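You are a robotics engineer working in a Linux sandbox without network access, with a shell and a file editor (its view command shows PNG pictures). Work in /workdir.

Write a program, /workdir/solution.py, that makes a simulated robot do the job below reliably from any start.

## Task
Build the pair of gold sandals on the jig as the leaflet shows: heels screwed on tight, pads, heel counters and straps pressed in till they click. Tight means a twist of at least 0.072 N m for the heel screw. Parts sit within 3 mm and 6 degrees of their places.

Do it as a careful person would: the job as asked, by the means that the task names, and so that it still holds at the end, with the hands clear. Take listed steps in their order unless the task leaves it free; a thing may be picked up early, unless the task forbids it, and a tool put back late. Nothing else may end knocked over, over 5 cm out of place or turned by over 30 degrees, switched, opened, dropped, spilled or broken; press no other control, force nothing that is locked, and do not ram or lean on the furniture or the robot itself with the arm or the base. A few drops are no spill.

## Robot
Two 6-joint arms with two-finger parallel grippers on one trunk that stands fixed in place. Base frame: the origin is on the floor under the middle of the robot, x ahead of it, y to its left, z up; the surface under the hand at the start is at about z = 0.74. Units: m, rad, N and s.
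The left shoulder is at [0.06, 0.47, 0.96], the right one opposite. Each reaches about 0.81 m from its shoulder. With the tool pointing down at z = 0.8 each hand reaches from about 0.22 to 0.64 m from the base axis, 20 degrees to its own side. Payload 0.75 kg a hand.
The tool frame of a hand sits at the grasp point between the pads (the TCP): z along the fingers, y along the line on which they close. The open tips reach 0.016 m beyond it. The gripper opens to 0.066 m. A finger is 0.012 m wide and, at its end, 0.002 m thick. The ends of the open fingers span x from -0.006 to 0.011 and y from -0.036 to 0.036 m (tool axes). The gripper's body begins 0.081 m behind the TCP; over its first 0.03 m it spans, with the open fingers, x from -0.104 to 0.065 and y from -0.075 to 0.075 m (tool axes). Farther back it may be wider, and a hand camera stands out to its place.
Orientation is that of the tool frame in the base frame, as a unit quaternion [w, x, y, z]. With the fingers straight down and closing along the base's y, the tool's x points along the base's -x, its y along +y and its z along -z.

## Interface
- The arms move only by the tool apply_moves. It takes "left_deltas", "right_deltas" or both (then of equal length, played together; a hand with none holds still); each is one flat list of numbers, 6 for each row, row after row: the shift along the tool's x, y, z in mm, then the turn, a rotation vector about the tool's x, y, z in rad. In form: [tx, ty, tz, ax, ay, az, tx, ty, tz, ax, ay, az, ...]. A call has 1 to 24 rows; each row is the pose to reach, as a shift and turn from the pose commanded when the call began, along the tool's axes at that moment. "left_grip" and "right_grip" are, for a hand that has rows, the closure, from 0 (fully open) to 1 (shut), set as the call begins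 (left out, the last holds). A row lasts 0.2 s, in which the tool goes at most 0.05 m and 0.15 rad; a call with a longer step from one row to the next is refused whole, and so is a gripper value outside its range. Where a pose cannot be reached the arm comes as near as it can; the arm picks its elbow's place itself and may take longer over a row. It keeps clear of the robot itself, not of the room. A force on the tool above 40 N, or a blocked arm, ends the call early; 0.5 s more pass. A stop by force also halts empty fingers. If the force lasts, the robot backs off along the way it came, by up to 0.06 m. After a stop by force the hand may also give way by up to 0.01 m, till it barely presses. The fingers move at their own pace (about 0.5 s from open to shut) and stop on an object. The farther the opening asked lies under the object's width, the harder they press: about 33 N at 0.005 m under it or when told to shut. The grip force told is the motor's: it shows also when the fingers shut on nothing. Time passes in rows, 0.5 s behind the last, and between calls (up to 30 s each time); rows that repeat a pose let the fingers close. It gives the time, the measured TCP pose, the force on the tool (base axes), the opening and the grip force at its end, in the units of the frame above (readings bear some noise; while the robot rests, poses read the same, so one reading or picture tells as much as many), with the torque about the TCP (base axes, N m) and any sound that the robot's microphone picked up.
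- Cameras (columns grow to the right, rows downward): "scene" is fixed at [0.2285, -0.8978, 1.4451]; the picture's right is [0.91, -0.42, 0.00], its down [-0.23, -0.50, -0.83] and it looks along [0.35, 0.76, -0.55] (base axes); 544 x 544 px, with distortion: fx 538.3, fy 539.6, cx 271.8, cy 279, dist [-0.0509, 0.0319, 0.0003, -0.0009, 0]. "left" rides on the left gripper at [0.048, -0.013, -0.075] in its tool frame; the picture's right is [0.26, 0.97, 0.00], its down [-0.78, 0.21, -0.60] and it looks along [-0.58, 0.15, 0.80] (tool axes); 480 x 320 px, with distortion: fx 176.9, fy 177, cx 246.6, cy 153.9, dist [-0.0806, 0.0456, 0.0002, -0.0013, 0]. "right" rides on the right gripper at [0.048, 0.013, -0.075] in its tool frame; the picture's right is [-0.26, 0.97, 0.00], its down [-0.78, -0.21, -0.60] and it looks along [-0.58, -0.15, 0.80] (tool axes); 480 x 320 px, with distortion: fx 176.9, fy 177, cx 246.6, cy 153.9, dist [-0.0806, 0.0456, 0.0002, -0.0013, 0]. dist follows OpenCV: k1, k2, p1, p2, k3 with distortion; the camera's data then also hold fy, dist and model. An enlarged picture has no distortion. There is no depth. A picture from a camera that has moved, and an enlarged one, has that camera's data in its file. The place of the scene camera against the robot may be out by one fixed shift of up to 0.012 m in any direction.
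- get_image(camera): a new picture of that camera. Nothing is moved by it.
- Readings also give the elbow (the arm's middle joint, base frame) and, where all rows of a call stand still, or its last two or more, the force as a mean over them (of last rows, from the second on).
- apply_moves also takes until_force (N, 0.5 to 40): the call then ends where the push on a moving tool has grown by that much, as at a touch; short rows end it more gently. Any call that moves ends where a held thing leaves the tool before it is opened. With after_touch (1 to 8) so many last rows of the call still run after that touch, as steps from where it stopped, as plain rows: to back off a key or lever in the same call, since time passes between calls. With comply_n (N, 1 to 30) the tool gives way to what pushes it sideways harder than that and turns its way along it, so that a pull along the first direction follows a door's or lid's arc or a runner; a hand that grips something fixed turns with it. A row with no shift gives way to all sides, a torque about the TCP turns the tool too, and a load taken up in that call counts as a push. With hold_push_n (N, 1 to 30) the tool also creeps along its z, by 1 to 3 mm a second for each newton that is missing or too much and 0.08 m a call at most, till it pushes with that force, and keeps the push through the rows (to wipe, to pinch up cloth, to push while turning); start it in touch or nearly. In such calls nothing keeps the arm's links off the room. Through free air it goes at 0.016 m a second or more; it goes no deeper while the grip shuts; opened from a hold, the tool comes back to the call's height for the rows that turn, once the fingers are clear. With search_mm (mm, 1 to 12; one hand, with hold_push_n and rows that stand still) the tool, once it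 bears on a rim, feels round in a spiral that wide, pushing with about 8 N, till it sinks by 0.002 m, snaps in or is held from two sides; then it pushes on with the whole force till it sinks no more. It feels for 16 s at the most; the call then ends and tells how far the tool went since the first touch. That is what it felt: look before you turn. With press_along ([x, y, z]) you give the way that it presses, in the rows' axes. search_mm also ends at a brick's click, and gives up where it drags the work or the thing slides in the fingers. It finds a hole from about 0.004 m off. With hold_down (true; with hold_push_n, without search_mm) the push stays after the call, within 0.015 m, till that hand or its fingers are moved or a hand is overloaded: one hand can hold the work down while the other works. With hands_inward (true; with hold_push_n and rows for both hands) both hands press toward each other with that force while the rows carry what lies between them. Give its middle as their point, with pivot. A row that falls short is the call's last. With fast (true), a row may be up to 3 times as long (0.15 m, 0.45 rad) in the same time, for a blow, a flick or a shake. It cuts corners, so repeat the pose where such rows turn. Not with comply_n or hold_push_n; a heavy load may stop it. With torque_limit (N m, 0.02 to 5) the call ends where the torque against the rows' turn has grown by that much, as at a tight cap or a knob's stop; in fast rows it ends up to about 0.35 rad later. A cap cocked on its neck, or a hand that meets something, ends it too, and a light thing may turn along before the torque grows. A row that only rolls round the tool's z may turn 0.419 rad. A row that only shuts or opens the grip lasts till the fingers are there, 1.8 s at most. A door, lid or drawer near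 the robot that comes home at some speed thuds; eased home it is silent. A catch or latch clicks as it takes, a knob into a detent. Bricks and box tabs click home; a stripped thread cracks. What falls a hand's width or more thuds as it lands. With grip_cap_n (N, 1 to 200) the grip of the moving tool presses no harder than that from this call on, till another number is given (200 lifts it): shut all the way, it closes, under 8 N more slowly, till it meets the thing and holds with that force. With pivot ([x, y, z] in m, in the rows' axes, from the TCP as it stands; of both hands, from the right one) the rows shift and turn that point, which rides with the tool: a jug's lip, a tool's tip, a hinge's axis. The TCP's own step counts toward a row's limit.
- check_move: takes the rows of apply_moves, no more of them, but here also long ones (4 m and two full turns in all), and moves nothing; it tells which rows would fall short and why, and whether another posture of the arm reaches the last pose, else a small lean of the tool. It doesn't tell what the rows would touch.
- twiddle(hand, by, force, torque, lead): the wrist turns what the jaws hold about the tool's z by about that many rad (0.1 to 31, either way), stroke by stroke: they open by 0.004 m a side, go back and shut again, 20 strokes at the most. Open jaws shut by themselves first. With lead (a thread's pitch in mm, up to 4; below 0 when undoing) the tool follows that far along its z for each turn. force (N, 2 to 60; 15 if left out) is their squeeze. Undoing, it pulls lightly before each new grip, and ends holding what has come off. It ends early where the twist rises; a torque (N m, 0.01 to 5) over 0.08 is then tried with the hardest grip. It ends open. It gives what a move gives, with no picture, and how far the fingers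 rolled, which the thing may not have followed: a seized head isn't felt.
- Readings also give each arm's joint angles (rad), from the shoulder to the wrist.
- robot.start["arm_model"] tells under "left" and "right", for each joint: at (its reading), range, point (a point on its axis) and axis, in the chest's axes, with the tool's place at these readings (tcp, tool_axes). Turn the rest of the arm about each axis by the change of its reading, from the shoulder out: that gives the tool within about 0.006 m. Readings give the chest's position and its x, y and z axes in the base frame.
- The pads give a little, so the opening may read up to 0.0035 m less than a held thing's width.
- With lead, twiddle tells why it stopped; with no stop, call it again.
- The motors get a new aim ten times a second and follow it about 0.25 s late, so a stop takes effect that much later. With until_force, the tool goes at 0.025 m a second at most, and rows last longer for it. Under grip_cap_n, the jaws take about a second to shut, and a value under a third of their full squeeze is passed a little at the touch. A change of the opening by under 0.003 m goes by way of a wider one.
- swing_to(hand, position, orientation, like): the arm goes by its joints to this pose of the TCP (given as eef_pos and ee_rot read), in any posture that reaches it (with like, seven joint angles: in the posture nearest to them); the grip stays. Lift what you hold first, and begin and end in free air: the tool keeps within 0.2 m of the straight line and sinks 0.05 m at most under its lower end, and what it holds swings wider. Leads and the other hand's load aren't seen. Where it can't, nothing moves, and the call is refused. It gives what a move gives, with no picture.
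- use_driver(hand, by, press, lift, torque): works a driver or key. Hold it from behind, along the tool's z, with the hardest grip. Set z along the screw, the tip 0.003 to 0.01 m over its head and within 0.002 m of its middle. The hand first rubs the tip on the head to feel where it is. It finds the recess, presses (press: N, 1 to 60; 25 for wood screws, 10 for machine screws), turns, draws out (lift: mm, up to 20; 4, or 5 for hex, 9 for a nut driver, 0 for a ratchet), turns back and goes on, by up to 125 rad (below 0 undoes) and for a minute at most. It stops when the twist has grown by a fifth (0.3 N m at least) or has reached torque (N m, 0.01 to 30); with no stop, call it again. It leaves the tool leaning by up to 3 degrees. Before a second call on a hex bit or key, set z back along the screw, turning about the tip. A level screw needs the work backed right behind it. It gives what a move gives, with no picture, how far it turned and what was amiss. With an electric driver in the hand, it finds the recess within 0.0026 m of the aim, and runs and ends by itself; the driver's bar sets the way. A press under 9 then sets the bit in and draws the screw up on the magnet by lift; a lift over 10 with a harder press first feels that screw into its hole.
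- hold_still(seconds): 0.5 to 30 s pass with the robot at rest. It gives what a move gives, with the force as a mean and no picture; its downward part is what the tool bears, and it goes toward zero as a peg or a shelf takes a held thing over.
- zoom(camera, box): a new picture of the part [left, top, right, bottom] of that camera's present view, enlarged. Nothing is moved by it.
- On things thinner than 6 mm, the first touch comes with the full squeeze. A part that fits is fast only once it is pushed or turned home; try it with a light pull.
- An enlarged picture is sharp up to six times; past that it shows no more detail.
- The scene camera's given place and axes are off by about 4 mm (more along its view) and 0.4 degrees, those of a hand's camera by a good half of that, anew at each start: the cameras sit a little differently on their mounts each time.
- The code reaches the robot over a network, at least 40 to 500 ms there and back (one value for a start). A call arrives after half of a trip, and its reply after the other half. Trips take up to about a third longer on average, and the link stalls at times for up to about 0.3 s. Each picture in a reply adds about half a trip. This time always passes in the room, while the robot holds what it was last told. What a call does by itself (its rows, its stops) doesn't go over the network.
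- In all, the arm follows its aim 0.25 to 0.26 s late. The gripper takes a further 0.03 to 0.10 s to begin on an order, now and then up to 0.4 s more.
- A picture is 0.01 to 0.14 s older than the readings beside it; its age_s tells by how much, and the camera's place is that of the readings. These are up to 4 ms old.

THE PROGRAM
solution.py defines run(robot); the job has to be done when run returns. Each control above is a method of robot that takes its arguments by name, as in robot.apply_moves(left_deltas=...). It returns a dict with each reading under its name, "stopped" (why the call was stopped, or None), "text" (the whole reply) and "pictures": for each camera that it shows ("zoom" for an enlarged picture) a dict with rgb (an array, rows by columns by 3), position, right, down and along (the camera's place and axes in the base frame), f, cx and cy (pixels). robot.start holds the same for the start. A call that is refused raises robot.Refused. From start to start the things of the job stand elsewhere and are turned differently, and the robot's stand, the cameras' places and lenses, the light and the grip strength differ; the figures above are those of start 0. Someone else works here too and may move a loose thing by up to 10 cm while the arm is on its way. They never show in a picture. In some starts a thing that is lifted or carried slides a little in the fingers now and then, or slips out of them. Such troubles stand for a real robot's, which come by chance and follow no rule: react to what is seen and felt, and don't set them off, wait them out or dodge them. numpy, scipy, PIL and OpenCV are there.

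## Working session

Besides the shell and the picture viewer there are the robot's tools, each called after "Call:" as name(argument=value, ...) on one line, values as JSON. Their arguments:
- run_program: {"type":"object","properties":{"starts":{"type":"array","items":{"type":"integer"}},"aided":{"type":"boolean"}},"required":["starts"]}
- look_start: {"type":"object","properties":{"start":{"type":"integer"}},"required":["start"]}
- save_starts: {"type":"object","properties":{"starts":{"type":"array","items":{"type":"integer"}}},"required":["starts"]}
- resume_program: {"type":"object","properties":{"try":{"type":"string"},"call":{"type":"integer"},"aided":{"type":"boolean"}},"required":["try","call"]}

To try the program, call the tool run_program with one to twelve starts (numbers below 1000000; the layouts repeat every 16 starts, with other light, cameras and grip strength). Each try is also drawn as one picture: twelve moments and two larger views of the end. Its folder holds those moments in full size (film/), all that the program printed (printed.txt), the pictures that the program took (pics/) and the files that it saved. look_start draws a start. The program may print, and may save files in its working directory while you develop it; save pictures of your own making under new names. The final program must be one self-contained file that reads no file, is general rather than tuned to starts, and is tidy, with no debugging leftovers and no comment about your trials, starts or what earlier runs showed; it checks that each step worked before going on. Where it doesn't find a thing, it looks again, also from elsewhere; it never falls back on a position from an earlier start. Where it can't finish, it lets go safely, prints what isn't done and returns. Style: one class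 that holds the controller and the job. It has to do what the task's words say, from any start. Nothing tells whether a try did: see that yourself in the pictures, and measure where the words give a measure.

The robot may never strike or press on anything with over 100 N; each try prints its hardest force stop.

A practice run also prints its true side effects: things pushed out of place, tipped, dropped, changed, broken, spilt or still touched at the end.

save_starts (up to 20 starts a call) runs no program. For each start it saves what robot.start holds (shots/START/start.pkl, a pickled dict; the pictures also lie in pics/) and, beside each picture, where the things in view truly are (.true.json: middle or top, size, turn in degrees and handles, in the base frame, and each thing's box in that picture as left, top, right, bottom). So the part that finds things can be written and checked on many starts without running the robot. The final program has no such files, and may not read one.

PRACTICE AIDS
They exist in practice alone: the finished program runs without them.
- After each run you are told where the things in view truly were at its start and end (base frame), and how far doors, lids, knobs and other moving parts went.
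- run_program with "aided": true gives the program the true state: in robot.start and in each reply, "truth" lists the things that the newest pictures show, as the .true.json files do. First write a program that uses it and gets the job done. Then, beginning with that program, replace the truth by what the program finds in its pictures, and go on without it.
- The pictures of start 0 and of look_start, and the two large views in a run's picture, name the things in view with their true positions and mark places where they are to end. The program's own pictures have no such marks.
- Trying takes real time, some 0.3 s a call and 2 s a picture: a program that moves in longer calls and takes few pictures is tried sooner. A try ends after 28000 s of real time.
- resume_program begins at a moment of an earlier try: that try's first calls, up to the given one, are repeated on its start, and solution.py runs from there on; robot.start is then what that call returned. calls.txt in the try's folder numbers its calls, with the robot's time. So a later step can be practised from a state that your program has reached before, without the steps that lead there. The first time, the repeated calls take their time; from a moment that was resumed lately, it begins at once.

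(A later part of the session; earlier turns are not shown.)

```bash
cd /workdir; cat src/g_find.py src/a_geom.py
```

```text
from d_vision import *  # DEV
from f_plan import *  # DEV


# ---------------------------------------------------------------- finding loose parts

PLAIN = (TABLE, MAT, JIG, CREAM)
# The share of a part's outline that has to be found where it is expected, and where it is not.
SEEN, RECOGNISED = 0.55, 0.67


def ramp(value, low, high):
    return np.clip((value - low) / (high - low), 0, 1)


def surprise(view, bodies):
    """Maps of a picture: how unlike the known things it looks, where it is gold or pink,
    how far off the known things are and where they are plain bench."""
    pixels = pixel_grid(view, 4) - 0.5
    depth, paint, _ = (v.reshape(pixels.shape[:2]) for v in cast(*sight(view, pixels), bodies + view.blinds))

    def enlarged(image):
        return cv2.resize(image, tuple(view.size), interpolation=cv2.INTER_NEAREST)

    tone = tones(cv2.GaussianBlur(view.rgb, (0, 0), 0.7)) - view.white.astype(np.float32)
    small = cv2.resize(tone, paint.shape[::-1], interpolation=cv2.INTER_AREA)
    least = np.full(tone.shape[:2], 99, np.float32)
    for kind in np.unique(paint):
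        here = paint == kind
        if kind in PLAIN:
            plain = (here & (misfit(small, kind) < 9)).astype(np.float32)[..., None]
            sums = cv2.GaussianBlur(np.dstack([small * plain, plain]), (0, 0), 5)
            usual = (sums[..., :3] + 0.01 * COLOURS[kind, :3]) / (sums[..., 3:] + 0.01)
            light, warmth, redness = cv2.split(tone - enlarged(usual))
            wrong = np.maximum(light / 0.07, -light / 0.11) ** 2 + (warmth / 0.05) ** 2 + (redness / 0.04) ** 2
        else:
            wrong = misfit(tone, kind) * 0.7
        np.minimum(least, wrong, out=least, where=enlarged(cv2.dilate(here.astype(np.uint8), None)) > 0)
    light, warmth, redness = cv2.split(tone)
    odd, lit = np.sqrt(least), ramp(light, -1.9, -1.5)
    warm, cream = (enlarged(cv2.dilate(mask.astype(np.float32), None))
                   for mask in ((COLOURS[paint, 1] > 0.2) & (paint != CREAM), paint == CREAM))
    insole = cream * (1 - warm) * ramp(odd, 3.5, 2)
    return Record(odd=odd, tone=tone, warm=warm,
                  gold=ramp(warmth, 0.12, 0.25) * ramp(redness, 0.16, 0.06) * lit * (1 - insole),
                  pink=ramp(redness, 0.1, 0.22) * ramp(redness - 0.7 * warmth, 0, 0.08) * lit,
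                  depth=enlarged(cv2.erode(np.minimum(depth, 9).astype(np.float32), None)),
                  plain=enlarged(cv2.erode(np.isin(paint, PLAIN).astype(np.float32), None)))


def ground(points):
    """The height of the table, board or jig under points."""
    x, y = points[..., 0] / MM, points[..., 1] / MM
    return MM * np.where((abs(x - 15) < 135) & (abs(y) < 108), JIG_TOP, MAT_TOP * ((abs(x) < 170) & (abs(y) < 420)))


def support(points, bodies):
    """The height at which things that fall from these points meet the bench or one of the bodies."""
    rays = unit(level(points[..., :2].reshape(-1, 2), 0.03) - 9 * EZ)
    return np.maximum(ground(points), (9 + cast(9 * EZ, rays, bodies)[0] * rays[:, 2]).reshape(points.shape[:-1]))


def sunk(part):
    """How deep a part would lie in the bench."""
    points = apply(world(part), part.shape.points)
    return np.max(np.min([ground(points + 3 * MM * heading(angle)) for angle in around(4)], 0) - points[:, 2])


def poll(views, bodies, low, high):
    """Let pictures vote on points just over the bench: is something gold, pink or unknown there?"""
    grid = np.stack(np.meshgrid(*(np.arange(a, b, 2.5 * MM) for a, b in zip(low, high)),
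                                np.array([3.5, 10, 17, 26]) * MM, indexing="ij"), -1)
    grid[..., 2] += support(grid[:, :, :1], [body for body in bodies if CREAM in body.shape.paint])
    points = grid.reshape(-1, 3)
    sums = np.zeros((len(points), 4), np.float32)
    for view in views:
        pixels, depth = project(view, points)
        some = np.flatnonzero(framed(view, pixels) & (depth > 0.05))
        if len(some):
            seen = surprise(view, bodies)
            distance = np.linalg.norm(points[some] - world(view.camera)[:3, 3], axis=1)
            odd = cv2.GaussianBlur(ramp(seen.odd, 0.7, 3), (0, 0), 1.5)
            odd, gold, pink, behind, plain, warm = (lookup(image, pixels[some]) for image in (
                odd, seen.gold, seen.pink, seen.depth, seen.plain, seen.warm))
            weight = (behind > distance - 6 * MM) * np.clip(view.f * MM / distance, 0, 1) ** 2
            coloured = np.maximum(gold, pink)
            for_colour, for_odd = weight * (1 - 0.8 * warm * gold), weight * (plain + (1 - plain) * 0.3)
            sums[some] += np.c_[for_colour, for_colour * coloured, for_odd, for_odd * odd]
    sums = np.moveaxis(sums.reshape(grid.shape[:3] + (4,)), -1, 0)
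    return Record(grid=grid, coloured=sums[1] / (sums[0] + 0.4), odd=sums[3] / (sums[2] + 0.4))


def peaks(score, least, spacing):
    """The places of a map's highest values, best first."""
    found = np.argwhere((score > least) & (score >= ndimage.maximum_filter(score, 2 * spacing + 1)))
    return [tuple(place) for place in found[np.argsort(-score[tuple(found.T)])]]


def lumps(votes, bodies):
    """Where gold or pink things other than these seem to lie, the surest first."""
    full = ramp(votes.coloured, 0.55, 0.75)
    for body in bodies:
        points = apply(inv(world(body)), votes.grid[full > 0])
        if body.shape.tree is None:
            boxes = body.shape.boxes[:, None]
            outside = np.maximum(boxes[..., 0, :] - points, points - boxes[..., 1, :]).max(2).min(0) - 3 * MM
        elif CREAM in body.shape.paint:
            outside = body.shape.tree.query(points)[0] - 5 * MM
        else:
            outside = (level(points, 1) @ ConvexHull(body.shape.points).equations.T).max(1) - 7 * MM
        full[full > 0] *= outside > 0
    sums = ndimage.gaussian_filter(np.einsum("ijk,ijkl->ijl", full, np.insert(votes.grid, 3, 1, -1)), (7, 7, 0))
    return [sums[place][:3] / sums[place][3] for place in peaks(sums[..., 3], 0.06, 8)]


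def specks(votes, radius):
    """Where small things, round and of no colour, seem to lie, the surest first."""
    cells = np.hypot(*np.mgrid[-12:13, -12:13]) * 2.5 * MM
    ring = (abs(cells - radius - 8 * MM) < 1.5 * MM).astype(np.uint8)
    odd = votes.odd * (1 - ramp(votes.coloured, 0.5, 0.8))
    score = np.zeros(odd.shape[:2])
    for layer, weight in ((odd[..., :3].mean(2), 1), (odd[..., 0], 0.7)):
        rim = 0.5 * cv2.dilate(layer, ring) + 0.5 * cv2.filter2D(layer, -1, ring / ring.sum())
        score = np.maximum(score, weight * (cv2.GaussianBlur(layer, (0, 0), radius / (7 * MM)) - rim))
    return [votes.grid[place][1] for place in peaks(score, 0.1, 5)]


def likely_poses(views, maps, kind, point, count):
    """Poses of a part near a point that keep it inside its patch in every picture, best first."""
    shape = kind.shape
    spots, face = scatter(shape, 1500)
    kinds, which, numbers = np.unique(shape.paint[face], return_inverse=True, return_counts=True)
    keep = np.arange(1500) * 0.618034 % 1 < (1.6 / np.sqrt(numbers))[which]
    spots, face = spots[keep] - shape.middle, face[keep]
    fields = []
    for view, seen in zip(views, maps):
        distance = np.linalg.norm(point - world(view.camera)[:3, 3])
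        hidden = seen.depth < distance - shape.radius / 2
        if GOLD in kinds:
            maybe = np.maximum(seen.gold, seen.pink) > 0.5
            sure, maybe = maybe & (seen.warm * seen.gold < 0.5), maybe | (seen.odd > 3) & (seen.tone[..., 0] > 0)
        else:
            sure = cv2.medianBlur(seen.odd, 5) > 2.2
            maybe = sure | (seen.plain < 0.5)
        both = []
        for patch, core in ((maybe, sure), (seen.pink > 0.5, seen.pink > 0.5)):
            field = sum(share * cv2.distanceTransform((~mask).astype(np.uint8), cv2.DIST_L2, 3).clip(0, 300)
                        for share, mask in ((1, patch | hidden), (0.15, core)))
            field = cv2.GaussianBlur(field, (0, 0), 1.5) * float(distance / view.f)
            both.append(np.dstack([field, *np.gradient(field)[::-1]]))
        fields.append(both)
    turns = rot(RANDOM.normal(0, 1, 3)) @ attitudes(len(kind.turns))
    middles = point + RANDOM.normal(0, shape.radius / 7, (len(turns), 3))
    pink = shape.paint[face] == PINK
    for round_ in range(18):
        arms = spots @ turns.transpose(0, 2, 1)
        normal, right, cost = np.diag([1] * 3 + [shape.radius ** 2 / 3] * 3) * 1.0, 0, 0
        for view, field in zip(views, fields):
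            pixels, depth = project(view, middles[:, None] + arms)
            values = np.where(pink[:, None], lookup(field[1], pixels), lookup(field[0], pixels))
            pull = (values[..., 1:] * (view.f / depth)[..., None]) @ world(view.camera)[:3, :2].T
            rows = np.concatenate([pull, np.cross(arms, pull)], -1)
            normal = normal + rows.transpose(0, 2, 1) @ rows
            right = right - rows.transpose(0, 2, 1) @ values[..., :1]
            cost = cost + values[..., 0].mean(1) / len(views)
        step = 1.4 * np.linalg.solve(normal, right)[..., 0]
        turns, middles = Rotation.from_rotvec(step[:, 3:]).as_matrix() @ turns, middles + step[:, :3]
        if round_ == 5:
            best = np.argsort(cost)[:160]
            turns, middles = turns[best], middles[best]
    points, normals = middles[:, None] + spots @ turns.transpose(0, 2, 1), shape.normals[face] @ turns.transpose(0, 2, 1)
    for view, seen in zip(views, maps):
        shown = np.sum(unit(world(view.camera)[:3, 3] - points) * normals, -1) > 0.2
        wrong = np.minimum(misfit(lookup(seen.tone, project(view, points)[0]), shape.paint[face]), 12)
        cost = cost + 0.1 * MM * np.sum(wrong * shown, 1) / (shown.sum(1) + 1e-9) / len(views)
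    rest = (points[..., 2] - ground(points)).min(1)
    cost = cost + 0.1 * np.maximum(np.abs(rest - 5 * MM) - 7 * MM, 0) * (point[2] < 0.05)
    return distinct(kind, middles, turns, cost, count)


def distinct(kind, middles, turns, cost, count):
    """The cheapest poses of a part that are turned unlike each other."""
    found = []
    for k in np.argsort(cost):
        if all(np.einsum("kij,ij->k", (other @ kind.turns)[:, :3, :3], turns[k]).max() < 2.85 for other in found):
            found.append(pose(middles[k] - turns[k] @ kind.shape.middle, turns[k]))
        if len(found) == count:
            break
    return found


def strange_edges(view, bodies):
    """For each of eight directions, how far each pixel is from such an edge that no known thing has."""
    rises = [cv2.Sobel(view.smooth, cv2.CV_32F, *order) for order in ((1, 0), (0, 1))]
    edges = cv2.Canny(*(rise.astype(np.int16) for rise in rises), 14, 30, L2gradient=True)
    direction = np.angle(np.sum((rises[1] - 1j * rises[0]) ** 2, 2)) / 2
    known = np.vstack([np.c_[trace.pixels, trace.normals]
                       for trace in (outline(view, body, bodies, 3) for body in bodies)] + [(-99, -99, 1, 0)])
    rows, columns = np.nonzero(edges)
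    gap, nearest = cKDTree(known[:, :2]).query(np.c_[columns, rows])
    across = np.cos(direction[rows, columns] - np.arctan2(known[nearest, 3], known[nearest, 2]))
    edges[rows, columns] = (gap > 5) | (np.abs(across) > 0.3)
    return np.array([cv2.distanceTransform(1 - edges * (np.abs(np.sin(direction - angle / 2)) < 0.35), cv2.DIST_L2, 3)
                     for angle in around(8)])


def edge_poses(views, bodies, kind, point, count):
    """Poses of a part near a point that lay its outline on edges in every picture, best first."""
    shape, fields = kind.shape, [strange_edges(view, bodies) for view in views]
    a, b = shape.points[shape.ends.T] - shape.middle
    bend = np.linalg.norm(np.diff(shape.normals[shape.pair], axis=1), axis=(1, 2))
    chance = np.where(shape.sharp, 1, np.sqrt(bend / 2) + 1e-6)
    total = np.cumsum(chance * np.linalg.norm(b - a, axis=1))
    edge = np.searchsorted(total, (np.arange(150) + 0.5) / 150 * total[-1])
    spots = a[edge] + (b - a)[edge] * RANDOM.random((150, 1))
    normals = shape.normals[shape.pair[edge].T]

    def cost_of(middles, turns, blur):
        found = shown = 0
        for view, field in zip(views, fields):
            camera = inv(world(view.camera))
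            axes, origins = (camera[:3, :3] @ turns).astype(np.float32), apply(camera, middles).astype(np.float32)
            front = [-np.einsum("ki,kij->kj", origins, axes) @ side.T > np.sum(side * spots, 1) for side in normals]
            weight = ((front[0] != front[1]) | front[0] & shape.sharp[edge]) / chance[edge]
            seen, runs = (np.tensordot(axes, v.astype(np.float32), (2, 1)) for v in (spots, (b - a)[edge]))
            seen = (seen[:, :2] + origins[:, :2, None]) / (seen[:, 2:] + origins[:, 2:, None])
            runs = runs[:, :2] - seen * runs[:, 2:]
            direction = (np.arctan2(runs[:, 1], runs[:, 0]) * (8 / math.pi) + 8.5).astype(int) % 8
            u, v = (np.clip(seen[:, k] * view.f + view.centre[k], 0, view.size[k] - 1).astype(int) for k in (0, 1))
            reach = blur * view.f / origins[:, 2:]
            found = found + np.sum(weight * np.maximum(1 - field[direction, v, u] / reach, 0), 1)
            shown = shown + weight.sum(1)
        return -found / (shown + 10)

    turns = Rotation.random(6000, RANDOM).as_matrix()
    middles = point + RANDOM.normal(0, 4 * MM + shape.radius / 9, (len(turns), 3))
    for stir in np.geomspace(0.2, 0.04, 9):
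        cost = np.concatenate([cost_of(middles[k:k + 1000], turns[k:k + 1000], 0.7 * stir * shape.radius + MM)
                               for k in range(0, len(turns), 1000)])
        found = distinct(kind, middles, turns, cost, count)
        best = np.repeat(np.argsort(cost)[:200], 10)
        steps = RANDOM.normal(0, stir, (len(best), 6)) * (np.arange(len(best)) % 10 > 0)[:, None]
        turns = Rotation.from_rotvec(steps[:, 3:]).as_matrix() @ turns[best]
        middles = middles[best] + 0.4 * shape.radius * steps[:, :3]
    return found


def trial(views, maps, bodies, kind, frame, reaches=(14, 7, 4), turn=20):
    """A part of this kind fitted to the pictures from a first guess; its share tells how well.

    A fit counts for less where it is hidden, lies inside other things or explains nothing new.
    """
    part = node(frame, shape=kind.shape, kind=kind)
    cameras = [loose(view.camera, spread(0.3, 0.06)) for view in views]
    result = fit(views, [part], bodies + [part], [loose(part, spread(5, turn))] + cameras, reaches)
    for camera in cameras:
        camera.frame.local = camera.about
    whole = sum(len(outline(view, part, [part], 4).points) for view in views)
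    visible = sum(len(trace.points) for trace in result.traces) / max(whole, 1)
    points = apply(part.local, scatter(kind.shape, 100)[0])
    inside = np.mean(room(level(points, 0)[:, None], bodies, 0.0) < -MM)
    new = np.mean([ramp(lookup(seen.odd, project(view, points)[0]), 1.5, 3) for view, seen in zip(views, maps)])
    part.share = (result.found[0] / (result.shown[0] + 8) * (0.78 + 0.42 * new)
                  * ramp(visible, 0, 0.4) * ramp(inside, 0.7, 0.15))
    return part


def recognise(views, bodies, kinds, point):
    """The part, of one of these kinds, that fits best what the pictures show at a point."""
    def best(parts):
        return max(parts, key=lambda part: part.share)

    maps = [surprise(view, bodies) for view in views]
    fitted = functools.partial(trial, views, maps, bodies)
    part = best(fitted(kind, frame) for kind in kinds for frame in likely_poses(views, maps, kind, point, 6))
    if part.share < RECOGNISED:
        part = best([part] + [fitted(kind, frame) for kind in kinds
                              for frame in edge_poses(views, bodies, kind, point, 5)])
    kind, frame = part.kind, part.local
    if kind.name == "heel":
        part = best(fitted(kind, frame @ pose(turn=EZ * angle), (6,)) for angle in around(30))
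    if kind.name == "screw" and frame[2, 2] > 0.9:
        return fitted(kind, pose(frame[:3, 3]), turn=0.3)
    return best([part, fitted(kind, part.local, (10, 7, 7, 4))])


def head_patch(view, screw):
    """The top of a screw's head in a picture, as if seen from above, with ten pixels to a mm."""
    points = np.insert(np.mgrid[-45:46, -45:46].T * 0.1, 2, 4, -1) * MM + world(screw)[:3, 3]
    return np.log(lookup(view.smooth, project(view, points)[0]).mean(-1) + 5)


def unturned(before, after):
    """Whether the cross stands alike in two patches of a screw's head."""
    radius, after = np.hypot(*np.mgrid[-37:38, -37:38]), after[8:-8, 8:-8]
    match = cv2.matchTemplate(before, after, cv2.TM_CCOEFF_NORMED, mask=(radius < 37).astype(np.uint8))
    row, column = np.unravel_index(match.argmax(), match.shape)
    recess = (radius < 26).astype(np.float32)
    crosses = [cv2.GaussianBlur(patch, (0, 0), 1.5)
               - cv2.GaussianBlur(patch * recess, (0, 0), 6) / (cv2.GaussianBlur(recess, (0, 0), 6) + 1e-6)
               for patch in (before[row:row + 75, column:column + 75], after)]
    print("      alike %.2f" % np.corrcoef([cross[radius < 24] for cross in crosses])[0, 1])  # DEV
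    return bool(np.corrcoef([cross[radius < 24] for cross in crosses])[0, 1] > 0.7)


def find_leaflet(views, bodies):
    """The leaflet's pose: the leaning sheet on which the print in all pictures coincides."""
    across, up = np.meshgrid(np.arange(-0.34, 0.34, 0.006), np.arange(0.02, 0.28, 0.012), indexing="ij")
    sheet = np.stack([0 * up, across, up], -1)
    prints = []
    for view in views:
        pixels, depth = project(view, np.array([0.26, 0, 0.08]))
        if depth > 0 and framed(view, pixels, -100):
            seen = surprise(view, bodies)
            light = np.maximum(seen.tone[..., 0], -0.8)
            fine = cv2.GaussianBlur(light, (0, 0), 1.2) - cv2.GaussianBlur(light, (0, 0), 4)
            fine = np.tanh(fine / 0.03) * cv2.erode((seen.depth > 0.15).astype(np.float32), np.ones((15, 15)))
            prints.append((view, np.pad(fine[1:-1, 1:-1], 1)))
    best = (0, None)
    for x, angle in itertools.product(np.arange(0.18, 0.3, 0.005), np.arange(-20, 21, 2) * DEG):
        frame = pose((x, 0, 0), rot(EZ * angle) @ rot(EY * LEAFLET_LEAN))
        values = np.array([lookup(image, project(view, apply(frame, sheet))[0]) for view, image in prints])
        agreement = (values.sum(0) ** 2 - np.sum(values ** 2, 0)).mean(-1) if prints else across[:, 0] * 0
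        sums = ndimage.gaussian_filter1d(ndimage.uniform_filter1d(agreement, 68, mode="constant"), 2)
        if sums.max() > best[0]:
            best = (sums.max(), frame @ pose(EY * across[sums.argmax(), 0]))
    return best[1]
import contextlib
import functools
import heapq
import itertools
import math
import re
from types import SimpleNamespace as Record

import cv2
import numpy as np
from scipy import ndimage
from scipy.interpolate import CubicSpline, PchipInterpolator
from scipy.spatial import ConvexHull, cKDTree
from scipy.spatial.transform import Rotation

MM = 1e-3
DEG = math.pi / 180
EX, EY, EZ = np.eye(3)
HANDS = ("left", "right")
OTHER = {"left": "right", "right": "left"}
SIDE = {"left": 1.0, "right": -1.0}
RANDOM = np.random.default_rng(0)


# ---------------------------------------------------------------- poses

def unit(v):
    v = np.asarray(v, float)
    return v / (np.linalg.norm(v, axis=-1, keepdims=True) + 1e-12)


def rot(vector):
    return cv2.Rodrigues(np.asarray(vector, float))[0]


def rotvec(matrix):
    return Rotation.from_matrix(matrix[:3, :3]).as_rotvec()


def pose(position=(0, 0, 0), turn=None):
    """A 4x4 pose from a position and a rotation matrix or vector."""
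    out = np.eye(4)
    out[:3, 3] = position
    if turn is not None:
        turn = np.asarray(turn, float)
        out[:3, :3] = turn if turn.ndim == 2 else rot(turn)
    return out


def inv(frame):
    return pose(-frame[:3, :3].T @ frame[:3, 3], frame[:3, :3].T)


def apply(frame, points):
    return np.asarray(points, float) @ frame[:3, :3].T + frame[:3, 3]


def shifted(frame, shift):
    return pose(frame[:3, 3] + shift, frame[:3, :3])


def nudged(frame, step):
    """The frame shifted and turned about its own origin, both in world axes."""
    return pose(frame[:3, 3] + step[:3], rot(step[3:]) @ frame[:3, :3])


def offset(frame, origin):
    """The step for nudged() that takes origin to frame."""
    return np.r_[frame[:3, 3] - origin[:3, 3], rotvec(frame[:3, :3] @ origin[:3, :3].T)]


def apart(a, b):
    step = offset(a, b)
    return np.linalg.norm(step[:3]), np.linalg.norm(step[3:])


def skew(v):
    return np.array([[0, -v[2], v[1]], [v[2], 0, -v[0]], [-v[1], v[0], 0]])


def wrap(angle):
    return (angle + math.pi) % (2 * math.pi) - math.pi
```

```bash
cd /workdir; cat exp/go.py exp/mock.py tools/build.py tools/ed.py; cat src/c_models.py
```

```text
# full job with logging to log.txt, checkpoints (ck_N.pkl, N = call number) and overlays (v/N_*.jpg). args: [ck=path] [upto=step] [most=mishaps]
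from lab import *
import traceback
np.set_printoptions(precision=1)
ARGS=[]
SC=np.repeat([1e3,1/DEG],3)
class Stop(Exception): pass
class G(Lab):
    def say(s,*a): print('#%d t%.0f'%(s.robot.n,s.robot.last['clock']),*a,flush=True)
    def pic(s,tag,views,targets):
        os.makedirs('v',exist_ok=True); cv2.imwrite('v/%d_%s.jpg'%(s.robot.n,tag.replace(' ','')),np.hstack([cv2.resize(draw(v,targets,s.bodies(),spacing=5),(480,320)) for v in views]))
    def measure(s,views,part,*a,**k):
        old=world(part); r=super().measure(views,part,*a,**k); s.say('   meas',sys._getframe(1).f_code.co_name,len(views),'%.2f'%r,offset(world(part),old)*SC); s.pic(part.kind.name,views,[part]+list(a[1] if len(a)>1 else [])); return r
    def inspect(s,*a,**k): s.lastviews=super().inspect(*a,**k); return s.lastviews
    def examine(s,point,kinds):
        p=super().examine(point,kinds); s.say(' examine',(point*1e3).round(),p and (p.kind.name,(world(p)[:3,3]*1e3).round(),'up %.2f'%world(p)[2,2]))
        if s.lastviews: s.pic('ex',s.lastviews,[p] if p else [])
        s.lastviews=None; return p
    def plan(s,part,goal):
        c,run=super().plan(part,goal); s.say('  plan',part.kind.name,'%.1f'%c,'>'.join('%s%.0f/t%.0f'%(a.hand[0],g.width[0]*1e3,np.arccos(np.clip(-g.tool[0,2,2],-1,1))/DEG) for a,g,f in run)); return c,run
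    def pinch_part(s,a,p,g):
        try: super().pinch_part(a,p,g)
        finally: s.say('  pinch',a.hand,p.kind.name,'gap %.1f of %.1f'%(a.gap*1e3,g.width[0]*1e3),a.squeeze,s.miss(a,world(p)@g.tool[0],TIP)[:3]*1e3)
    def nudge(s,a,step,pt):
        super().nudge(a,step,pt); m=-s.miss(a,s.cg,pt)*1e3; s.cl.append('(%.1f %.1f %.1f|%.0f)'%(*m[:3],s.robot.last[a.hand+'_contact_force'][2]))
    def creep(s,a,goal,*k):
        s.cg,s.cl=goal,[]
        try: return super().creep(a,goal,*k)
        finally: s.say('  creep',len(s.cl),''.join(s.cl[-9:]))
    def push(s,a,F,pt):
        T=tool_at(a,a.joints); super().push(a,F,pt)
        if F>1: s.say('   push',F,-s.miss(a,T,TIP)[:3]*1e3,s.robot.last[a.hand+'_contact_force'])
    def gauge(s,arms,part,step,side,*k):
        seat=super().gauge(arms,part,step,side,*k)
        if k: s.say('  sits',step,side,offset(world(part),seat)*SC,part.fast,s.near(part.kind.name,part))
        return seat
    def advance(s):
        step,sides=s.undone()[0]; s.lastviews=None
        s.say('STEP',step,sides); s.save(str(s.robot.n))
        if step==s.opt().get('upto'): raise Stop
        super().advance()
    def near(s,name,part): return min(s.tr(name)+[([999]*3,0,0)],key=lambda t:np.linalg.norm(t[0]-middle_of(part)*1e3))
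    def opt(s): return dict(a.split('=') for a in ARGS)
    def mishap(s):
        s.say('MISHAP',[f.name for f in traceback.extract_tb(sys.exc_info()[2])][1:]); G.bad.append('#%d %s'%(s.robot.n,sys.exc_info()[1])); s.lastviews=None; s.save(str(s.robot.n))
        if len(G.bad)>=int(s.opt().get('most',12)): raise Stop
    bad=[]
def run(robot):
    out=sys.stdout; sys.stdout=open('log.txt','w',1); s=G(robot); s.B=truths(int(os.getcwd().split('start')[-1].split('_')[0]))[0]; t=time.time()
    if 'ck' in s.opt():
        e=s.load('/workdir/runs/'+s.opt()['ck']); s.start_up=lambda:0
    try: s.run()
    except Stop: pass
    except Exception: traceback.print_exc(file=sys.stdout); print(traceback.format_exc()[-400:],file=out)
    finally: sys.stdout=out; print('left',s.undone()[:1],'|'.join(G.bad)[:500],'cpu %.0f real %.0f'%(time.process_time(),time.time()-t)); pickle.dump(s.robot.log,open('log.pkl','wb'))
# offline run of the whole job with an ideal robot and no vision: finds exceptions, missing routes and plans. args: starts (with tmp/partsS.pkl)
from lab import *
import traceback
class Bot:
    class Refused(Exception): pass
    def __init__(s,S):
        s.start=pickle.load(open('/workdir/shots/0/start.pkl','rb')); s.q={h:read_joints(h,s.start) for h in HANDS}
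        s.cmd={h:forward(h,s.q[h]+lag(h,s.q[h])[0]) for h in HANDS}; s.gap={h:.066 for h in HANDS}; s.w={h:0 for h in HANDS}; s.t=0; s.sound=''
    def reply(s):
        r=dict(stopped=None,text=s.sound,clock=s.t); s.sound=''
        for h in HANDS:
            a=inverse(h,s.cmd[h]); sag,fr=lag(h,a); s.q[h]=np.clip(s.q[h],a-sag-fr,a-sag+fr); T=forward(h,s.q[h]); x,y,z,w=Rotation.from_matrix(T[:3,:3]).as_quat()
            r.update({h+'_eef_pos':T[:3,3]+shoulder_of(h),h+'_ee_rot':[w,x,y,z],h+'_joint angles':np.insert(s.q[h],2,0),h+'_finger_gap':max(s.gap[h],s.w[h]),h+'_finger_force':0,h+'_moment':[0,0,0],h+'_contact_force':[0,0,0]})
        return r
    def apply_moves(s,**k):
        for h in HANDS:
            if h+'_deltas' in k:
                d=np.reshape(k[h+'_deltas'],(-1,6)); assert 0<len(d)<=24 and np.isfinite(d).all(); c=s.cmd[h]; p=np.eye(4)
                for r in d:
                    n=pose(r[:3]*MM,r[3:]); a,b=apart(n,p); assert a<=.05 and (b<=.15 or b<=.419 and abs(r[3:5]).max()<1e-6),(a,b); p=n
                    s.cmd[h]=c@n; a=inverse(h,s.cmd[h]); sag,fr=lag(h,a); s.q[h]=np.clip(s.q[h],a-sag-fr,a-sag+fr)
                s.t+=.2*len(d)+.8
            if h+'_grip' in k: s.gap[h]=.066*(1-k[h+'_grip'])
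        return s.reply()
    def swing_to(s,hand,position,orientation,like):
        w,x,y,z=orientation; s.cmd[hand]=pose(position-shoulder_of(hand),Rotation.from_quat([x,y,z,w]).as_matrix()); return s.reply()
    def zoom(s,**k): return dict(pictures=dict(zoom=s.start['pictures']['left']))
class M(Lab):
    def find_board(s): pass
    def near(s,*a): return (0,0,0)
    def survey(s,arm): return s.snap(arm)
    def measure(s,views,part,*a,**k):
        if part.kind.name=='screw' and part.turned>37: part.local[2,3]=s.seat('screw','left')[2,3]
        return 1.0
    def comb(s,*a):
        for n,f in s.P:
            if 'sole' not in n and n!='pad': s.inspect(f[:3,3],.04,3); s.add_part(n,f)
    def pinch_part(s,a,p,g): s.robot.r.w[a.hand]=g.width[0]; super().pinch_part(a,p,g)
    def take_head(s,a,*k): s.robot.r.w[a.hand]=.0085; return super().take_head(a,*k)
    def back_off(s,a,*k): s.robot.r.w[a.hand]=0; super().back_off(a,*k)
    def push(s,a,F,pt):
        if F==5: s.robot.r.sound='heard: snap'
        super().push(a,F*.1,pt)
    def find_head(s,arms,side): super().find_head(arms,side); return s.shoes[side]['screw'].turned
    def find_again(s,part): part.in_doubt=False
    def plan(s,part,goal):
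        c,run=super().plan(part,goal)
        if c>7: print('  plan',part.kind.name,'%.1f'%c,'>'.join('%s%.0f'%(a.hand[0],g.width[0]*1e3) for a,g,f in run),file=out)
        return c,run
    def mishap(s):
        print(' MISHAP',s.undone()[0],sys.exc_info()[1],[f.name for f in traceback.extract_tb(sys.exc_info()[2])][1:],file=out); s.bad+=1
        if s.bad>2: raise KeyError
built.unturned=lambda a,b:a>38.5
built.find_leaflet=lambda *a:None
out=sys.stdout; sys.stdout=open(os.devnull,'w')
for S in map(int,sys.argv[1:]):
    s=M(Bot(S)); s.bad=0; s.P,F=pickle.load(open(f'/workdir/tmp/parts{S}.pkl','rb')); keep=s.parts; s.from_truth(S); s.parts=keep; s.leaflet.local=F; s.leaflet.shape=leaflet_shape(220); t=time.time()
    try: s.run()
    except KeyError: pass
    except Exception: traceback.print_exc(file=out)
    print(S%16,'left',s.undone()[:1],'calls',s.robot.n,'t %.0f cpu %.0f'%(s.robot.r.t,time.time()-t),file=out,flush=True)
import glob,sys
def text(dev):
    out=''
    for f in sorted(glob.glob('/workdir/src/[a-z]_*.py')):
        body=''.join(l for l in open(f) if '# DEV' not in l or dev and not l.startswith('from')).strip('\n')
        out+=('' if not out else '\n\n' if body.startswith('    ') else '\n\n\n')+body
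    return out+'\n'
open('/workdir/exp/built.py','w').write(text(True))
if len(sys.argv)>1:
    open('/workdir/solution.py','w').write(text(False) if sys.argv[1]=='final' else "import os; os.environ['OMP_NUM_THREADS']='1'\nimport sys; sys.path.insert(0,'/workdir/exp')\nimport %s as m\nm.ARGS=%r\nrun=m.run\n"%(sys.argv[1],sys.argv[2:]))
def sub(p,*pairs):
    import glob
    p=p if '/' in p else glob.glob('/workdir/src/%s_*.py'%p)[0]; t=open(p).read()
    for a,b in zip(pairs[::2],pairs[1::2]):
        if '…' in a:
            x,y=a.split('…'); assert t.count(x)==1,(p,x,t.count(x)); i=t.index(x); j=t.index(y,i+len(x)) if y else len(t); t=t[:i]+b+t[j:]
        else:
            assert t.count(a)==1,(p,a,t.count(a)); t=t.replace(a,b)
    open(p,'w').write(t)
from b_mesh import *  # DEV


# ---------------------------------------------------------------- the kit's shapes (mm)
# The world frame lies on the table under the middle of the board: x towards the toes, z up.

MAT_TOP, JIG_TOP, SOCKET_TOP = 9.0, 17.0, 22.8
SOCKET_X, SOCKET_Y = -76.0, 55.0
HEEL_TOP, SEAT_TOP, TOE_TOP = 45.0, 53.0, 8.0
SOLE_HOLES = {"screw": (0, 0), "dowel": (14, 0), "counter": (7, 20.5), "wide": (124, 30.5),
              "bow": (168, 24.5)}


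def table_shape():
    """The bench, with the wall behind it and the space that belongs to the next work place."""
    return mesh(box((-200, -570, -30), (500, 1500, 0), TABLE), box((480, -570, 0), (500, 1500, 800), ANY),
                box((290, 555, 0), (480, 1500, 130), ANY))


def board_shape():
    pieces = [slab(rounded(0, 0, 339.4, 839.2, 0, 1), 0, MAT_TOP, BROWN, MAT)]
    holders = [(-30, 375, 18, 67, -30, 24.5)]
    for side in (1, -1):
        holders += [(120, side * 285, 18, 67, 120, 24.5), (40, side * 285, 18, 79, 40, 30.5),
                    (-49, side * 285, 46, 59, -35, 20.5)]
        pieces.append(slab(rounded(-76, side * 180, 28.5, 27.5, 2, 3), MAT_TOP, 54, BROWN, WOOD))
        pieces.append(slab(circle(-125, side * 285, 9.8), MAT_TOP, 17, BROWN, WOOD))
    for x, y, length, width, hole_x, hole_y in holders:
        pieces.append(slab(rounded(x, y, length, width, 3.4), MAT_TOP, 16.85, BROWN, WOOD))
        pieces += [hole(hole_x, y + side * hole_y, 16.9, 2.85) for side in (1, -1)]
    return mesh(*pieces)


def jig_shape():
    rings = [level(rounded(15, 0, 270 - 2 * inset, 216 - 2 * inset, 2.5 - inset, 3), z)
             for inset, z in ((0, MAT_TOP), (0, 15), (0.6, 16.4), (2, JIG_TOP))]
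    pieces = [loft(rings, JIG, crease=80)]
    spokes = circle(0, 0, 1, 32)
    square = spokes / np.abs(spokes).max(1)[:, None] * 26.8
    pocket = np.minimum(spokes * 18.65, (16.1, np.inf))
    for side in (1, -1):
        middle = (SOCKET_X, side * SOCKET_Y)
        rings = [level(square + middle, JIG_TOP), level(square + middle, SOCKET_TOP),
                 level(pocket + middle, SOCKET_TOP), level(pocket + middle, JIG_TOP)]
        pieces.append(loft(rings, [ANY, WHITE, ANY], (None, None)))
        pieces += [turned(70, side * y, [(3.3, JIG_TOP), (3.3, 21.6), (2.6, 23.4), (1.3, 24.5)],
                          WHITE, 12, 80) for y in (14.2, 95.8)]
    return mesh(*pieces)


def sole_profile():
    """The sole's inner edge, outer edge and underside along its length, from the screw hole."""
    length = np.array([0, 1, 4, 10, 20, 35, 50, 65, 80, 95, 110, 125, 140, 155, 170, 185, 200, 215,
                       228, 236, 239.3, 240])
    inner = [-1.2, -6.3, -14.1, -20, -24.8, -26.8, -26.35, -25.2, -20.3, -18.25, -23.2, -31.1, -35.75,
             -37, -35.7, -34.15, -30.8, -26.1, -23.3, -17.8, -14, -12]
    outer = [1.2, 6.3, 14.1, 20, 24.8, 26.8, 26.35, 26.6, 28.3, 30.3, 31.9, 33.9, 35.7, 37, 35.7,
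             34.15, 30.8, 22.4, 10, -0.9, -7.4, -9.1]
    edges = CubicSpline(np.arccos(1 - length / 120), np.c_[inner, outer])
    under = PchipInterpolator(np.array([0, 50, 60, 75, 90, 105, 120, 135, 150, 240]) - 29,
                              [45, 45, 44.4, 38, 27.2, 15.3, 5.4, 0.3, 0, 0])
    return lambda x: edges(np.arccos(1 - (x + 29) / 120)), under


def sole_shape(side):
    edges, under = sole_profile()
    x = np.r_[0.15, 1.2, 3.3, 6.5, 11, 17, 24, 32, np.arange(42, 213, 8.5), 220, 227, 232, 236, 238.5,
              239.8] - 29
    rim = np.r_[np.c_[x, edges(x)[:, 0]], np.c_[x, edges(x)[:, 1]][::-1]]
    inward = unit(unit(np.roll(rim, -1, 0) - rim) + unit(rim - np.roll(rim, 1, 0))) @ [[0, 1], [-1, 0]]
    welt = np.interp(rim[:, 0] + 29, [0, 10, 30, 200, 230, 240], [0.2, 2.8, 3.7, 5.4, 0.5, 0.1])
    rings = []
    for inset, z in ((0.8, 0), (0, 6.6), (welt[:, None], 8)):
        ring = rim + inward * inset
        rings.append(level(ring * (1, side), under(ring[:, 0]) + z))
    holes = {(x, sign * y) for x, y in SOLE_HOLES.values() for sign in (1, -1)}
    return mesh(loft(rings, GOLD, (GOLD, CREAM), 85),
                *(hole(x, y, float(under(x)) + 8, 2.56) for x, y in sorted(holes)))


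def heel_shape():
    angle = np.linspace(0.558, 2 * math.pi - 0.558, 30)
    spokes = np.c_[np.cos(angle), np.sin(angle)]
    profile = ((18, 0), (18, 4.1), (17.75, 11), (18.4, 18), (20.35, 25), (21.85, 32), (22.95, 39),
               (24, HEEL_TOP))
    body = loft([level(spokes * r, z) for r, z in profile], [WOOD] + [GOLD] * 6, (TAN, TAN), 50)
    dowel = turned(14, 0, [(2.45, HEEL_TOP), (2.45, 48.4), (1.45, 50)], STEEL, 12, 70)
    return mesh(body, dowel, hole(0, 0, HEEL_TOP, 2.6))


def screw_shape():
    profile = [(1.7, -15), (2.4, -14), (2.4, 0), (4.5, 0), (4.5, 2.8), (3.6, 4)]
    return mesh(turned(0, 0, profile, STEEL, 16, 70))


def pad_shape():
    return mesh(turned(0, 0, [(14.5, 0), (14.5, 5.4)], WHITE, 32))


def pegs(x, y):
    profile = [(1.45, -6.4), (2.38, -4.8), (2.38, 0), (3.83, 0), (3.83, 4.55)]
    return [turned(x, side * y, profile, BRASS, 12, 60) for side in (1, -1)]


def mirrored(values, knots=None):
    """An even spline over -1..1 through values given from the middle outwards."""
    knots = np.linspace(0, 1, len(values)) if knots is None else np.array(knots)
    return CubicSpline(np.r_[-knots[:0:-1], knots], np.r_[values[:0:-1], values])


def counter_wall(along, up):
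    """A point on the counter's outside: along runs -1..1 round the heel, up runs 0..1."""
    top = mirrored([42, 40, 35, 29.4, 24.5, 16.3], [0, 0.25, 0.5, 0.7, 0.85, 1])(along)
    radius = mirrored([27.4, 26.1, 25.25, 27], [0, 0.4, 0.75, 1])(along) + 6 * up * (1 - up) + 0.7 * up
    angle = math.pi + along * 117.4 * DEG
    return np.stack([radius * np.cos(angle), radius * np.sin(angle), top * up], -1)


def counter_shape():
    outside = counter_wall(np.linspace(-1, 1, 25)[:, None], np.linspace(0, 1, 5))
    inside = outside - 3.05 * unit(outside * (1, 1, 0))
    wall = loft(np.hstack([outside, inside[:, ::-1]]), [[GOLD] * 5 + [TAN] * 4 + [GOLD]], (GOLD, GOLD))
    return mesh(wall, *pegs(*SOLE_HOLES["counter"]))


ARCHES = {"wide": ([40.56, 41.06, 40.98, 39.42, 37.0, 34.94, 34.09], [11.06, 10.35, 8.3, 6.62]),
          "bow": ([24.7, 25.3, 26.65, 28.0, 28.7, 28.5, 28.0], [7.0, 6.77, 5.59, 4.14])}


def arch(kind, along):
    """Points on a strap's outside from foot (-1) to foot (1), their normals, and its half width."""
    radii, widths = (mirrored(values) for values in ARCHES[kind])
    angle = along * math.pi / 2
    spoke = np.outer(np.sin(angle), EY) + np.outer(np.cos(angle), EZ)
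    radius, slope = radii(along)[:, None], radii(along, 1)[:, None] * 2 / math.pi
    return spoke * radius + EZ, unit(spoke * radius - np.cross(spoke, EX) * slope), widths(along)


def strap_shape(kind):
    outside, normal, width = arch(kind, np.linspace(-1, 1, 25))
    inside, half = outside - 3.2 * normal, np.outer(width, EX)
    rings = np.stack([outside + half, outside - half, inside - half, inside + half], 1)
    pieces = [loft(rings, [[GOLD, GOLD, TAN, GOLD]], (GOLD, GOLD))] + pegs(0, SOLE_HOLES[kind][1])
    if kind == "bow":
        u, v = circle(0, 0, 1, 12).T
        loop = ((2.5, 3.1, 1.0, 29.6), (7, 6.1, 3.3, 29), (12, 8.7, 4.4, 28.3), (17, 10.55, 4.4, 27.6),
                (21.5, 10.4, 2.6, 26.65), (23, 7.55, 1.5, 26))
        pieces += [loft([np.c_[u * wide, side * y * (1 - 0.04 * u * u), z + v * thick]
                         for y, wide, thick, z in loop], PINK, crease=85) for side in (1, -1)]
        knot = ((-3.5, 0.7), (-1.9, 1), (1.9, 1), (3.5, 0.7))
        pieces.append(loft([np.c_[u * 5.1 * size, y + 0 * u, 29.6 + v * 4.9 * size] for y, size in knot],
                           PINK, crease=85))
    return mesh(*pieces)


# Along a finger, from its tip: z, least and greatest x, inner and outer face beyond the opening.
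FINGER = np.array([(16.2, -2.2, 8.2, 0, 2.5), (-17.6, -13, 14.7, 3, 15.5), (-36, -19, 21, 4.3, 23),
                   (-42, -21, 27, 4.8, 27), (-50, -23, 30, 5.5, 29), (-57, -20, 25, 6, 29),
                   (-81, -20, 25, 6, 29)])


def finger_shape(side, sections=FINGER, caps=None):
    rings = [level([(x0, side * inner), (x1, side * inner), (x1, side * outer), (x0, side * outer)], z)
             for z, x0, x1, inner, outer in sections]
    return mesh(loft(rings, BLACK, caps))


def palm_shape():
    return mesh(box((-22, -70, -125), (25, 70, -83), BLACK), box((-104, -21, -125), (-22, 21, -83), BLACK),
                box((-30, -30, -215), (30, 30, -125), BLACK))


def lens_shape():
    return mesh(box((-14, -14, -28), (14, 14, -1), BLACK))


def link_shape():
    return mesh(box((-25, -25, -20), (25, 25, 320), BLACK))


def driver_shape():
    """The screwdriver, from its tip."""
    profile = ((0.9, 0), (2.8, 3), (3, 16), (3, 102.5), (10.2, 104), (12.9, 107), (12.5, 125.5), (16.4, 155),
               (16.3, 187), (15.8, 198), (9.3, 204))
    return mesh(turned(0, 0, profile, [BLACK, BLACK, STEEL, RED, RED, RED, BLACK, BLACK, RED, RED], 16, 70))


LEAFLET_LEAN = 27 * DEG


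def leaflet_shape(half):
    """The leaflet and its prop, from the middle of its lower edge: z runs up the sheet."""
    return mesh(box((0, -half, 0), (4, half, 300), ANY), box((4, 60 - half, 80), (80, half - 60, 200), ANY))
```

View /workdir/start0/pics/000_scene.png

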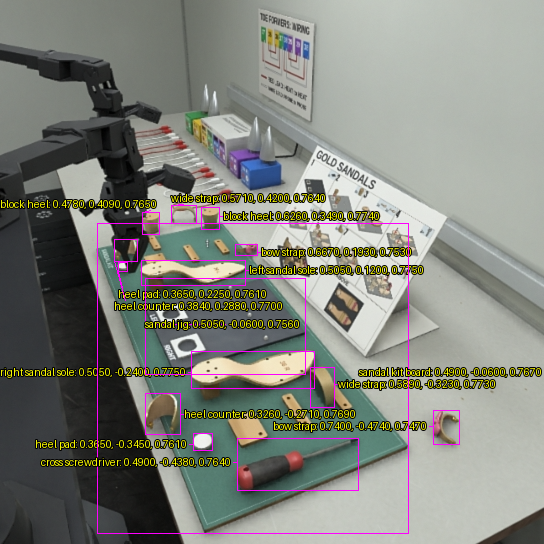

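```bash
cd /workdir; cat exp/lab.py exp/re_.py exp/strokes.py tools/l.sh; grep -n "^def \|^[A-Z_, ]* = " src/b_mesh.py src/d_vision.py; sed -n '/^def node/,/^def scatter/p' src/b_mesh.py src/d_vision.py | head -60
```

```text
import os; os.environ['OMP_NUM_THREADS']='1'
from dev import *
from built import *
import built
cv2.setNumThreads(1)
NAMES={'block heel':'heel','heel counter':'counter','wide strap':'wide','bow strap':'bow','heel screw':'screw','heel pad':'pad','left sandal sole':'left sole','right sandal sole':'right sole'}
class Spy:
    def __init__(s,robot): s.r=robot; s.start=robot.start; s.Refused=robot.Refused; s.n=0; s.log=[]; s.last=robot.start; s.truth=robot.start.get('truth',[])
    def __getattr__(s,k):
        def f(**a):
            s.n+=1
            try: r=getattr(s.r,k)(**a)
            except s.Refused as e: pickle.dump((k,a,str(e),s.log[-3:]),open('refused.pkl','wb')); print('REFUSED',k,e); raise
            if 'truth' in r: s.truth=r['truth']
            if k!='zoom':
                s.last=r; s.log.append((s.n,k,a,{x:y for x,y in r.items() if x not in('pictures','truth')}))
                odd=[l for l in r['text'].split('\n') if not l.startswith(('left_','right_','left joints','right joints','clock','chest','stops so far'))]
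                if odd or r['stopped']: print('   #%d %s:'%(s.n,k),' | '.join(odd)[:330])
            return r
        return f
class Fake:
    Refused=ValueError
    def __init__(s,S): s.start=pickle.load(open(f'/workdir/shots/{S}/start.pkl','rb'))
class Lab(Cobbler):
    def __init__(s,robot):
        super().__init__(Spy(robot)); s.ims=[]
    def save(s,tag,**extra):
        class P(pickle.Pickler):
            def persistent_id(_,o): return ids.get(id(o))
        ids={id(v):k for k,v in s.shared().items()}
        P(open('ck_%s.pkl'%tag,'wb')).dump(({k:v for k,v in s.__dict__.items() if not callable(v) and k not in('robot','kinds','limbs','ims','fixed','table','board','jig','leaflet','driver')}|dict(lf=s.leaflet.local),s.robot.n,s.robot.start['pictures'],extra)); pass
    def shared(s):
        d={}
        for n,k in s.kinds.items(): d['k'+n]=k; d['s'+n]=k.shape
        for i,b in enumerate(s.fixed): d['f%d'%i]=b
        for i,b in enumerate(s.limbs.fingers+[s.limbs.palm,s.limbs.lens,s.limbs.link]): d['l%d'%i]=b
        return d
    def load(s,f,note=True):
        class U(pickle.Unpickler):
            def persistent_load(_,k): return s.shared()[k]
        d,s.robot.n,s.robot.start['pictures'],extra=U(open(f,'rb')).load(); s.__dict__.update(d)
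        if 'lf' in d: s.leaflet.local,s.leaflet.shape=d['lf'],leaflet_shape(220)
        if note: s.note(s.robot.start)
        return extra
    def from_truth(s,S):
        B,T=truths(S); s.B=B; s.parts=[]
        for a in s.arms.values(): a.base=pose(shoulder_of(a.hand)-B)
        for t in T:
            if t['name'] in NAMES:
                n=NAMES[t['name']]; R=rot(EZ*(t['yaw']+90)*DEG)@rot(-EY*t['tilt']*DEG); F=pose(t['centre']-B-R@s.kinds[n].shape.middle,R)
                if 'sole' in n: F=pose((-.076,SIDE[n.split()[0]]*.18,.009))
                if n=='pad': F[2,3]=.0175
                s.add_part(n,F)
    def tr(s,name): return [(((t['centre']-s.B)*1e3).round().astype(int).tolist(),t['yaw'],t['tilt']) for t in s.robot.truth if NAMES.get(t['name'])==name]
    def show(s,view,targets=()): s.ims.append(draw(view,targets,s.bodies(),spacing=5))
    def dump(s,cols=3,scale=.75):
        if s.ims: mont(s.ims,'/workdir/tmp/a.png',cols,scale)
        pickle.dump(s.robot.log,open('log.pkl','wb'))
# rebuild views of a run offline: r=Re(run); r.at(ck); r.view(call)
from go import *
import json,glob
class Re(G):
    def __init__(s,R):
        super().__init__(Fake(0)); s.open(R)
    def open(s,R):
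        s.R='/workdir/runs/'+R; s.L={n:r for n,k,a,r in pickle.load(open(s.R+'/log.pkl','rb'))}; s.B=truths(int(R.split('start')[1]))[0]
        s.cks=sorted(int(f.split('_')[-1][:-4]) for f in glob.glob(s.R+'/ck_*.pkl'))
        N=sorted(int(os.path.basename(f).split('_')[0]) for f in glob.glob(s.R+'/pics/*_zoom.png')); s.P=dict(zip([n for n in range(1,9999) if n not in s.L],N))
    def at(s,n): return s.load(s.R+'/ck_%d.pkl'%max(c for c in s.cks if c<=n),False)
    def view(s,n):
        r=dict(s.L[max(k for k in s.L if k<n)]); r['text']=''; s.note(r); j=json.load(open(s.R+'/pics/%03d_zoom.json'%s.P[n])); j=j.get('camera',j) if isinstance(j.get('camera'),dict) else j
        a=min(s.arms.values(),key=lambda a:np.linalg.norm((forward(a.hand,a.joints)@MOUNTS[a.hand])[:3,3]+shoulder_of(a.hand)-j['position']))
        j['rgb']=cv2.imread(s.R+'/pics/%03d_zoom.png'%s.P[n])[...,::-1].copy()
        v=make_view(j,node(tool_at(a,a.joints)@mount_of(a)),[b for x in s.arms.values() for b in s.blinds(x,x.joints)]); balance(v,s.bodies()); v.arm=a; return v
    def zooms(s,n0,n1): return [n for n in range(n0,n1+1) if n not in s.L]
    def last(s,n,count=3): return [s.view(k) for k in s.zooms(n-12,n)[-count:]]
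    def park(s,a): pass
import sys,re,glob
for f in sys.argv[1:]:
    o=[];off=''
    for l in open('/workdir/runs/%s/log.txt'%f):
        m=re.match(r'\s+([\d.]+) (\S+) ([\d.]+) \(\[(.*)\], (\S+), (\d+)\) \((\S+), (\d+)\)',l)
        if m: o.append('%.0f%s%s'%(float(m[7])+90,"'"*int(m[6]),'' if 6<float(m[3])<11 else 'X')); last=m
        elif l.strip().startswith('alike'): o.append('<%s>'%l.split()[1][1:])
        elif 'stopped' in l and l.startswith('   #'): o.append('STOP')
        elif 'STEP' in l and o:
            if len(o)>3: print(f[-2:],last[4].split(', ')[1],last[1],' '.join(o))
            o=[]
#!/bin/bash
# l.sh run from to : log lines between call numbers
awk -v a=$2 -v b=$3 '{ if (match($0,/^ *#[0-9]+/)) { s=substr($0,RSTART,RLENGTH); gsub(/[ #]/,"",s); n=s+0 } if (n>=a && n<=b) print }' /workdir/runs/$1/log.txt | sed 's/  */ /g; s/ t[0-9]* / /; s/measure_in_hand/inhand/; s/\[ /[/g; s/array//' | cut -c1-${4:-200}
src/b_mesh.py:10:def loft(rings, paint, caps=None, crease=40):
src/b_mesh.py:39:def level(outline, z):
src/b_mesh.py:43:def circle(x, y, radius, sides=16):
src/b_mesh.py:49:def rounded(x, y, length, width, radius, steps=4):
src/b_mesh.py:59:def slab(outline, low, high, paint, top=None):
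src/b_mesh.py:64:def box(low, high, paint):
src/b_mesh.py:69:def turned(x, y, profile, paint, sides=16, crease=40):
src/b_mesh.py:74:def hole(x, y, z, radius):
src/b_mesh.py:78:def mesh(*pieces):
src/b_mesh.py:112:def scatter(shape, count):
src/b_mesh.py:121:def node(local, parent=None, shape=None, **more):
src/b_mesh.py:126:def world(frame):
src/b_mesh.py:130:def lineage(frame):
src/b_mesh.py:134:def among(thing, things):
src/b_mesh.py:138:def cast(eye, rays, bodies):
src/d_vision.py:7:COLOURS = np.array([
src/d_vision.py:26:def tones(rgb):
src/d_vision.py:32:def misfit(tone, paint):
src/d_vision.py:37:def likeness(tone, paint):
src/d_vision.py:41:def make_view(picture, camera, blinds=()):
src/d_vision.py:53:PIXEL_MIDDLE = 0.5
src/d_vision.py:56:def project(view, points):
src/d_vision.py:62:def sight(view, pixels):
src/d_vision.py:69:def framed(view, pixels, margin=0):
src/d_vision.py:73:def lookup(image, pixels):
src/d_vision.py:82:def pixel_grid(view, step):
src/d_vision.py:86:def balance(view, bodies):
src/d_vision.py:98:def outline(view, body, bodies, spacing):
src/d_vision.py:129:def find_edges(trace, reach, choices=4):
src/d_vision.py:158:def edge_errors(trace, blur):
src/d_vision.py:174:def spread(position, angle):
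src/d_vision.py:180:def loose(frame, information, about=None):
src/d_vision.py:186:def levers(frame, points, pull):
src/d_vision.py:192:def fit(views, targets, bodies, free, reaches=(10, 4)):
src/d_vision.py:232:def paint_maps(view, paints, blur):
src/d_vision.py:241:def search_pose(view, points, paints, pivot, sigma, rounds=12, crowd=360):
def node(local, parent=None, shape=None, **more):
    """A frame that rides on its parent; with a shape it is a body."""
    return Record(local=np.array(local, float), parent=parent, shape=shape, **more)


def world(frame):
    return frame.local if frame.parent is None else world(frame.parent) @ frame.local


def lineage(frame):
    return [] if frame is None else [frame] + lineage(frame.parent)


def among(thing, things):
    return any(thing is other for other in things)


def cast(eye, rays, bodies):
    """For unit rays from one eye: distance to the first body, its paint there and its number."""
    depth = np.full(len(rays), np.inf)
    paint = np.full(len(rays), ANY)
    which = np.full(len(rays), -1)
    for number, body in enumerate(bodies):
        shape, frame = body.shape, world(body)
        origin, local = apply(inv(frame), eye), rays @ frame[:3, :3]
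        centres = shape.centres - origin
        clear = np.sum(centres ** 2, 1) - shape.radii ** 2
        near = centres @ local.T > np.where(clear > 0, np.sqrt(np.abs(clear)), -np.inf)[:, None]
        if not near.any():
            continue
        height = shape.planes - shape.normals @ origin
        corners = shape.quads - origin
        walls = np.cross(corners, np.roll(corners, -1, 1))
        for c in np.flatnonzero(near.any(1)):
            faces, some = shape.chunks[c], np.flatnonzero(near[c])
            faces = faces[height[faces] < 0]
            inside = walls[faces].reshape(-1, 3) @ local[some].T <= 1e-12
            f, r = np.nonzero(inside.reshape(len(faces), 4, len(some)).all(1))
            f, r = faces[f], some[r]
            reach = height[f] / np.minimum(np.sum(shape.normals[f] * local[r], 1), -1e-9)
            order = np.argsort(-reach)
            order = order[reach[order] < depth[r[order]]]
            depth[r[order]], paint[r[order]] = reach[order], shape.paint[f[order]]
            which[r[order]] = number
    return depth, paint, which
from b_mesh import *  # DEV


# ---------------------------------------------------------------- pictures

# For each paint: mean and spread of log brightness, warmth and redness, against the table top.
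COLOURS = np.array([
    [0.00, 0.00, 0.00, 0.22, 0.07, 0.04],
    [-0.55, -0.36, -0.22, 0.25, 0.10, 0.06],
    [-0.58, -0.14, 0.06, 0.25, 0.07, 0.04],
    [0.25, -0.04, 0.02, 0.30, 0.07, 0.05],
    [-0.25, 0.52, -0.06, 0.35, 0.18, 0.06],
    [0.25, 0.24, 0.01, 0.20, 0.10, 0.05],
    [-0.30, 0.50, -0.12, 0.40, 0.18, 0.08],
    [-0.15, 0.45, -0.02, 0.40, 0.14, 0.06],
```

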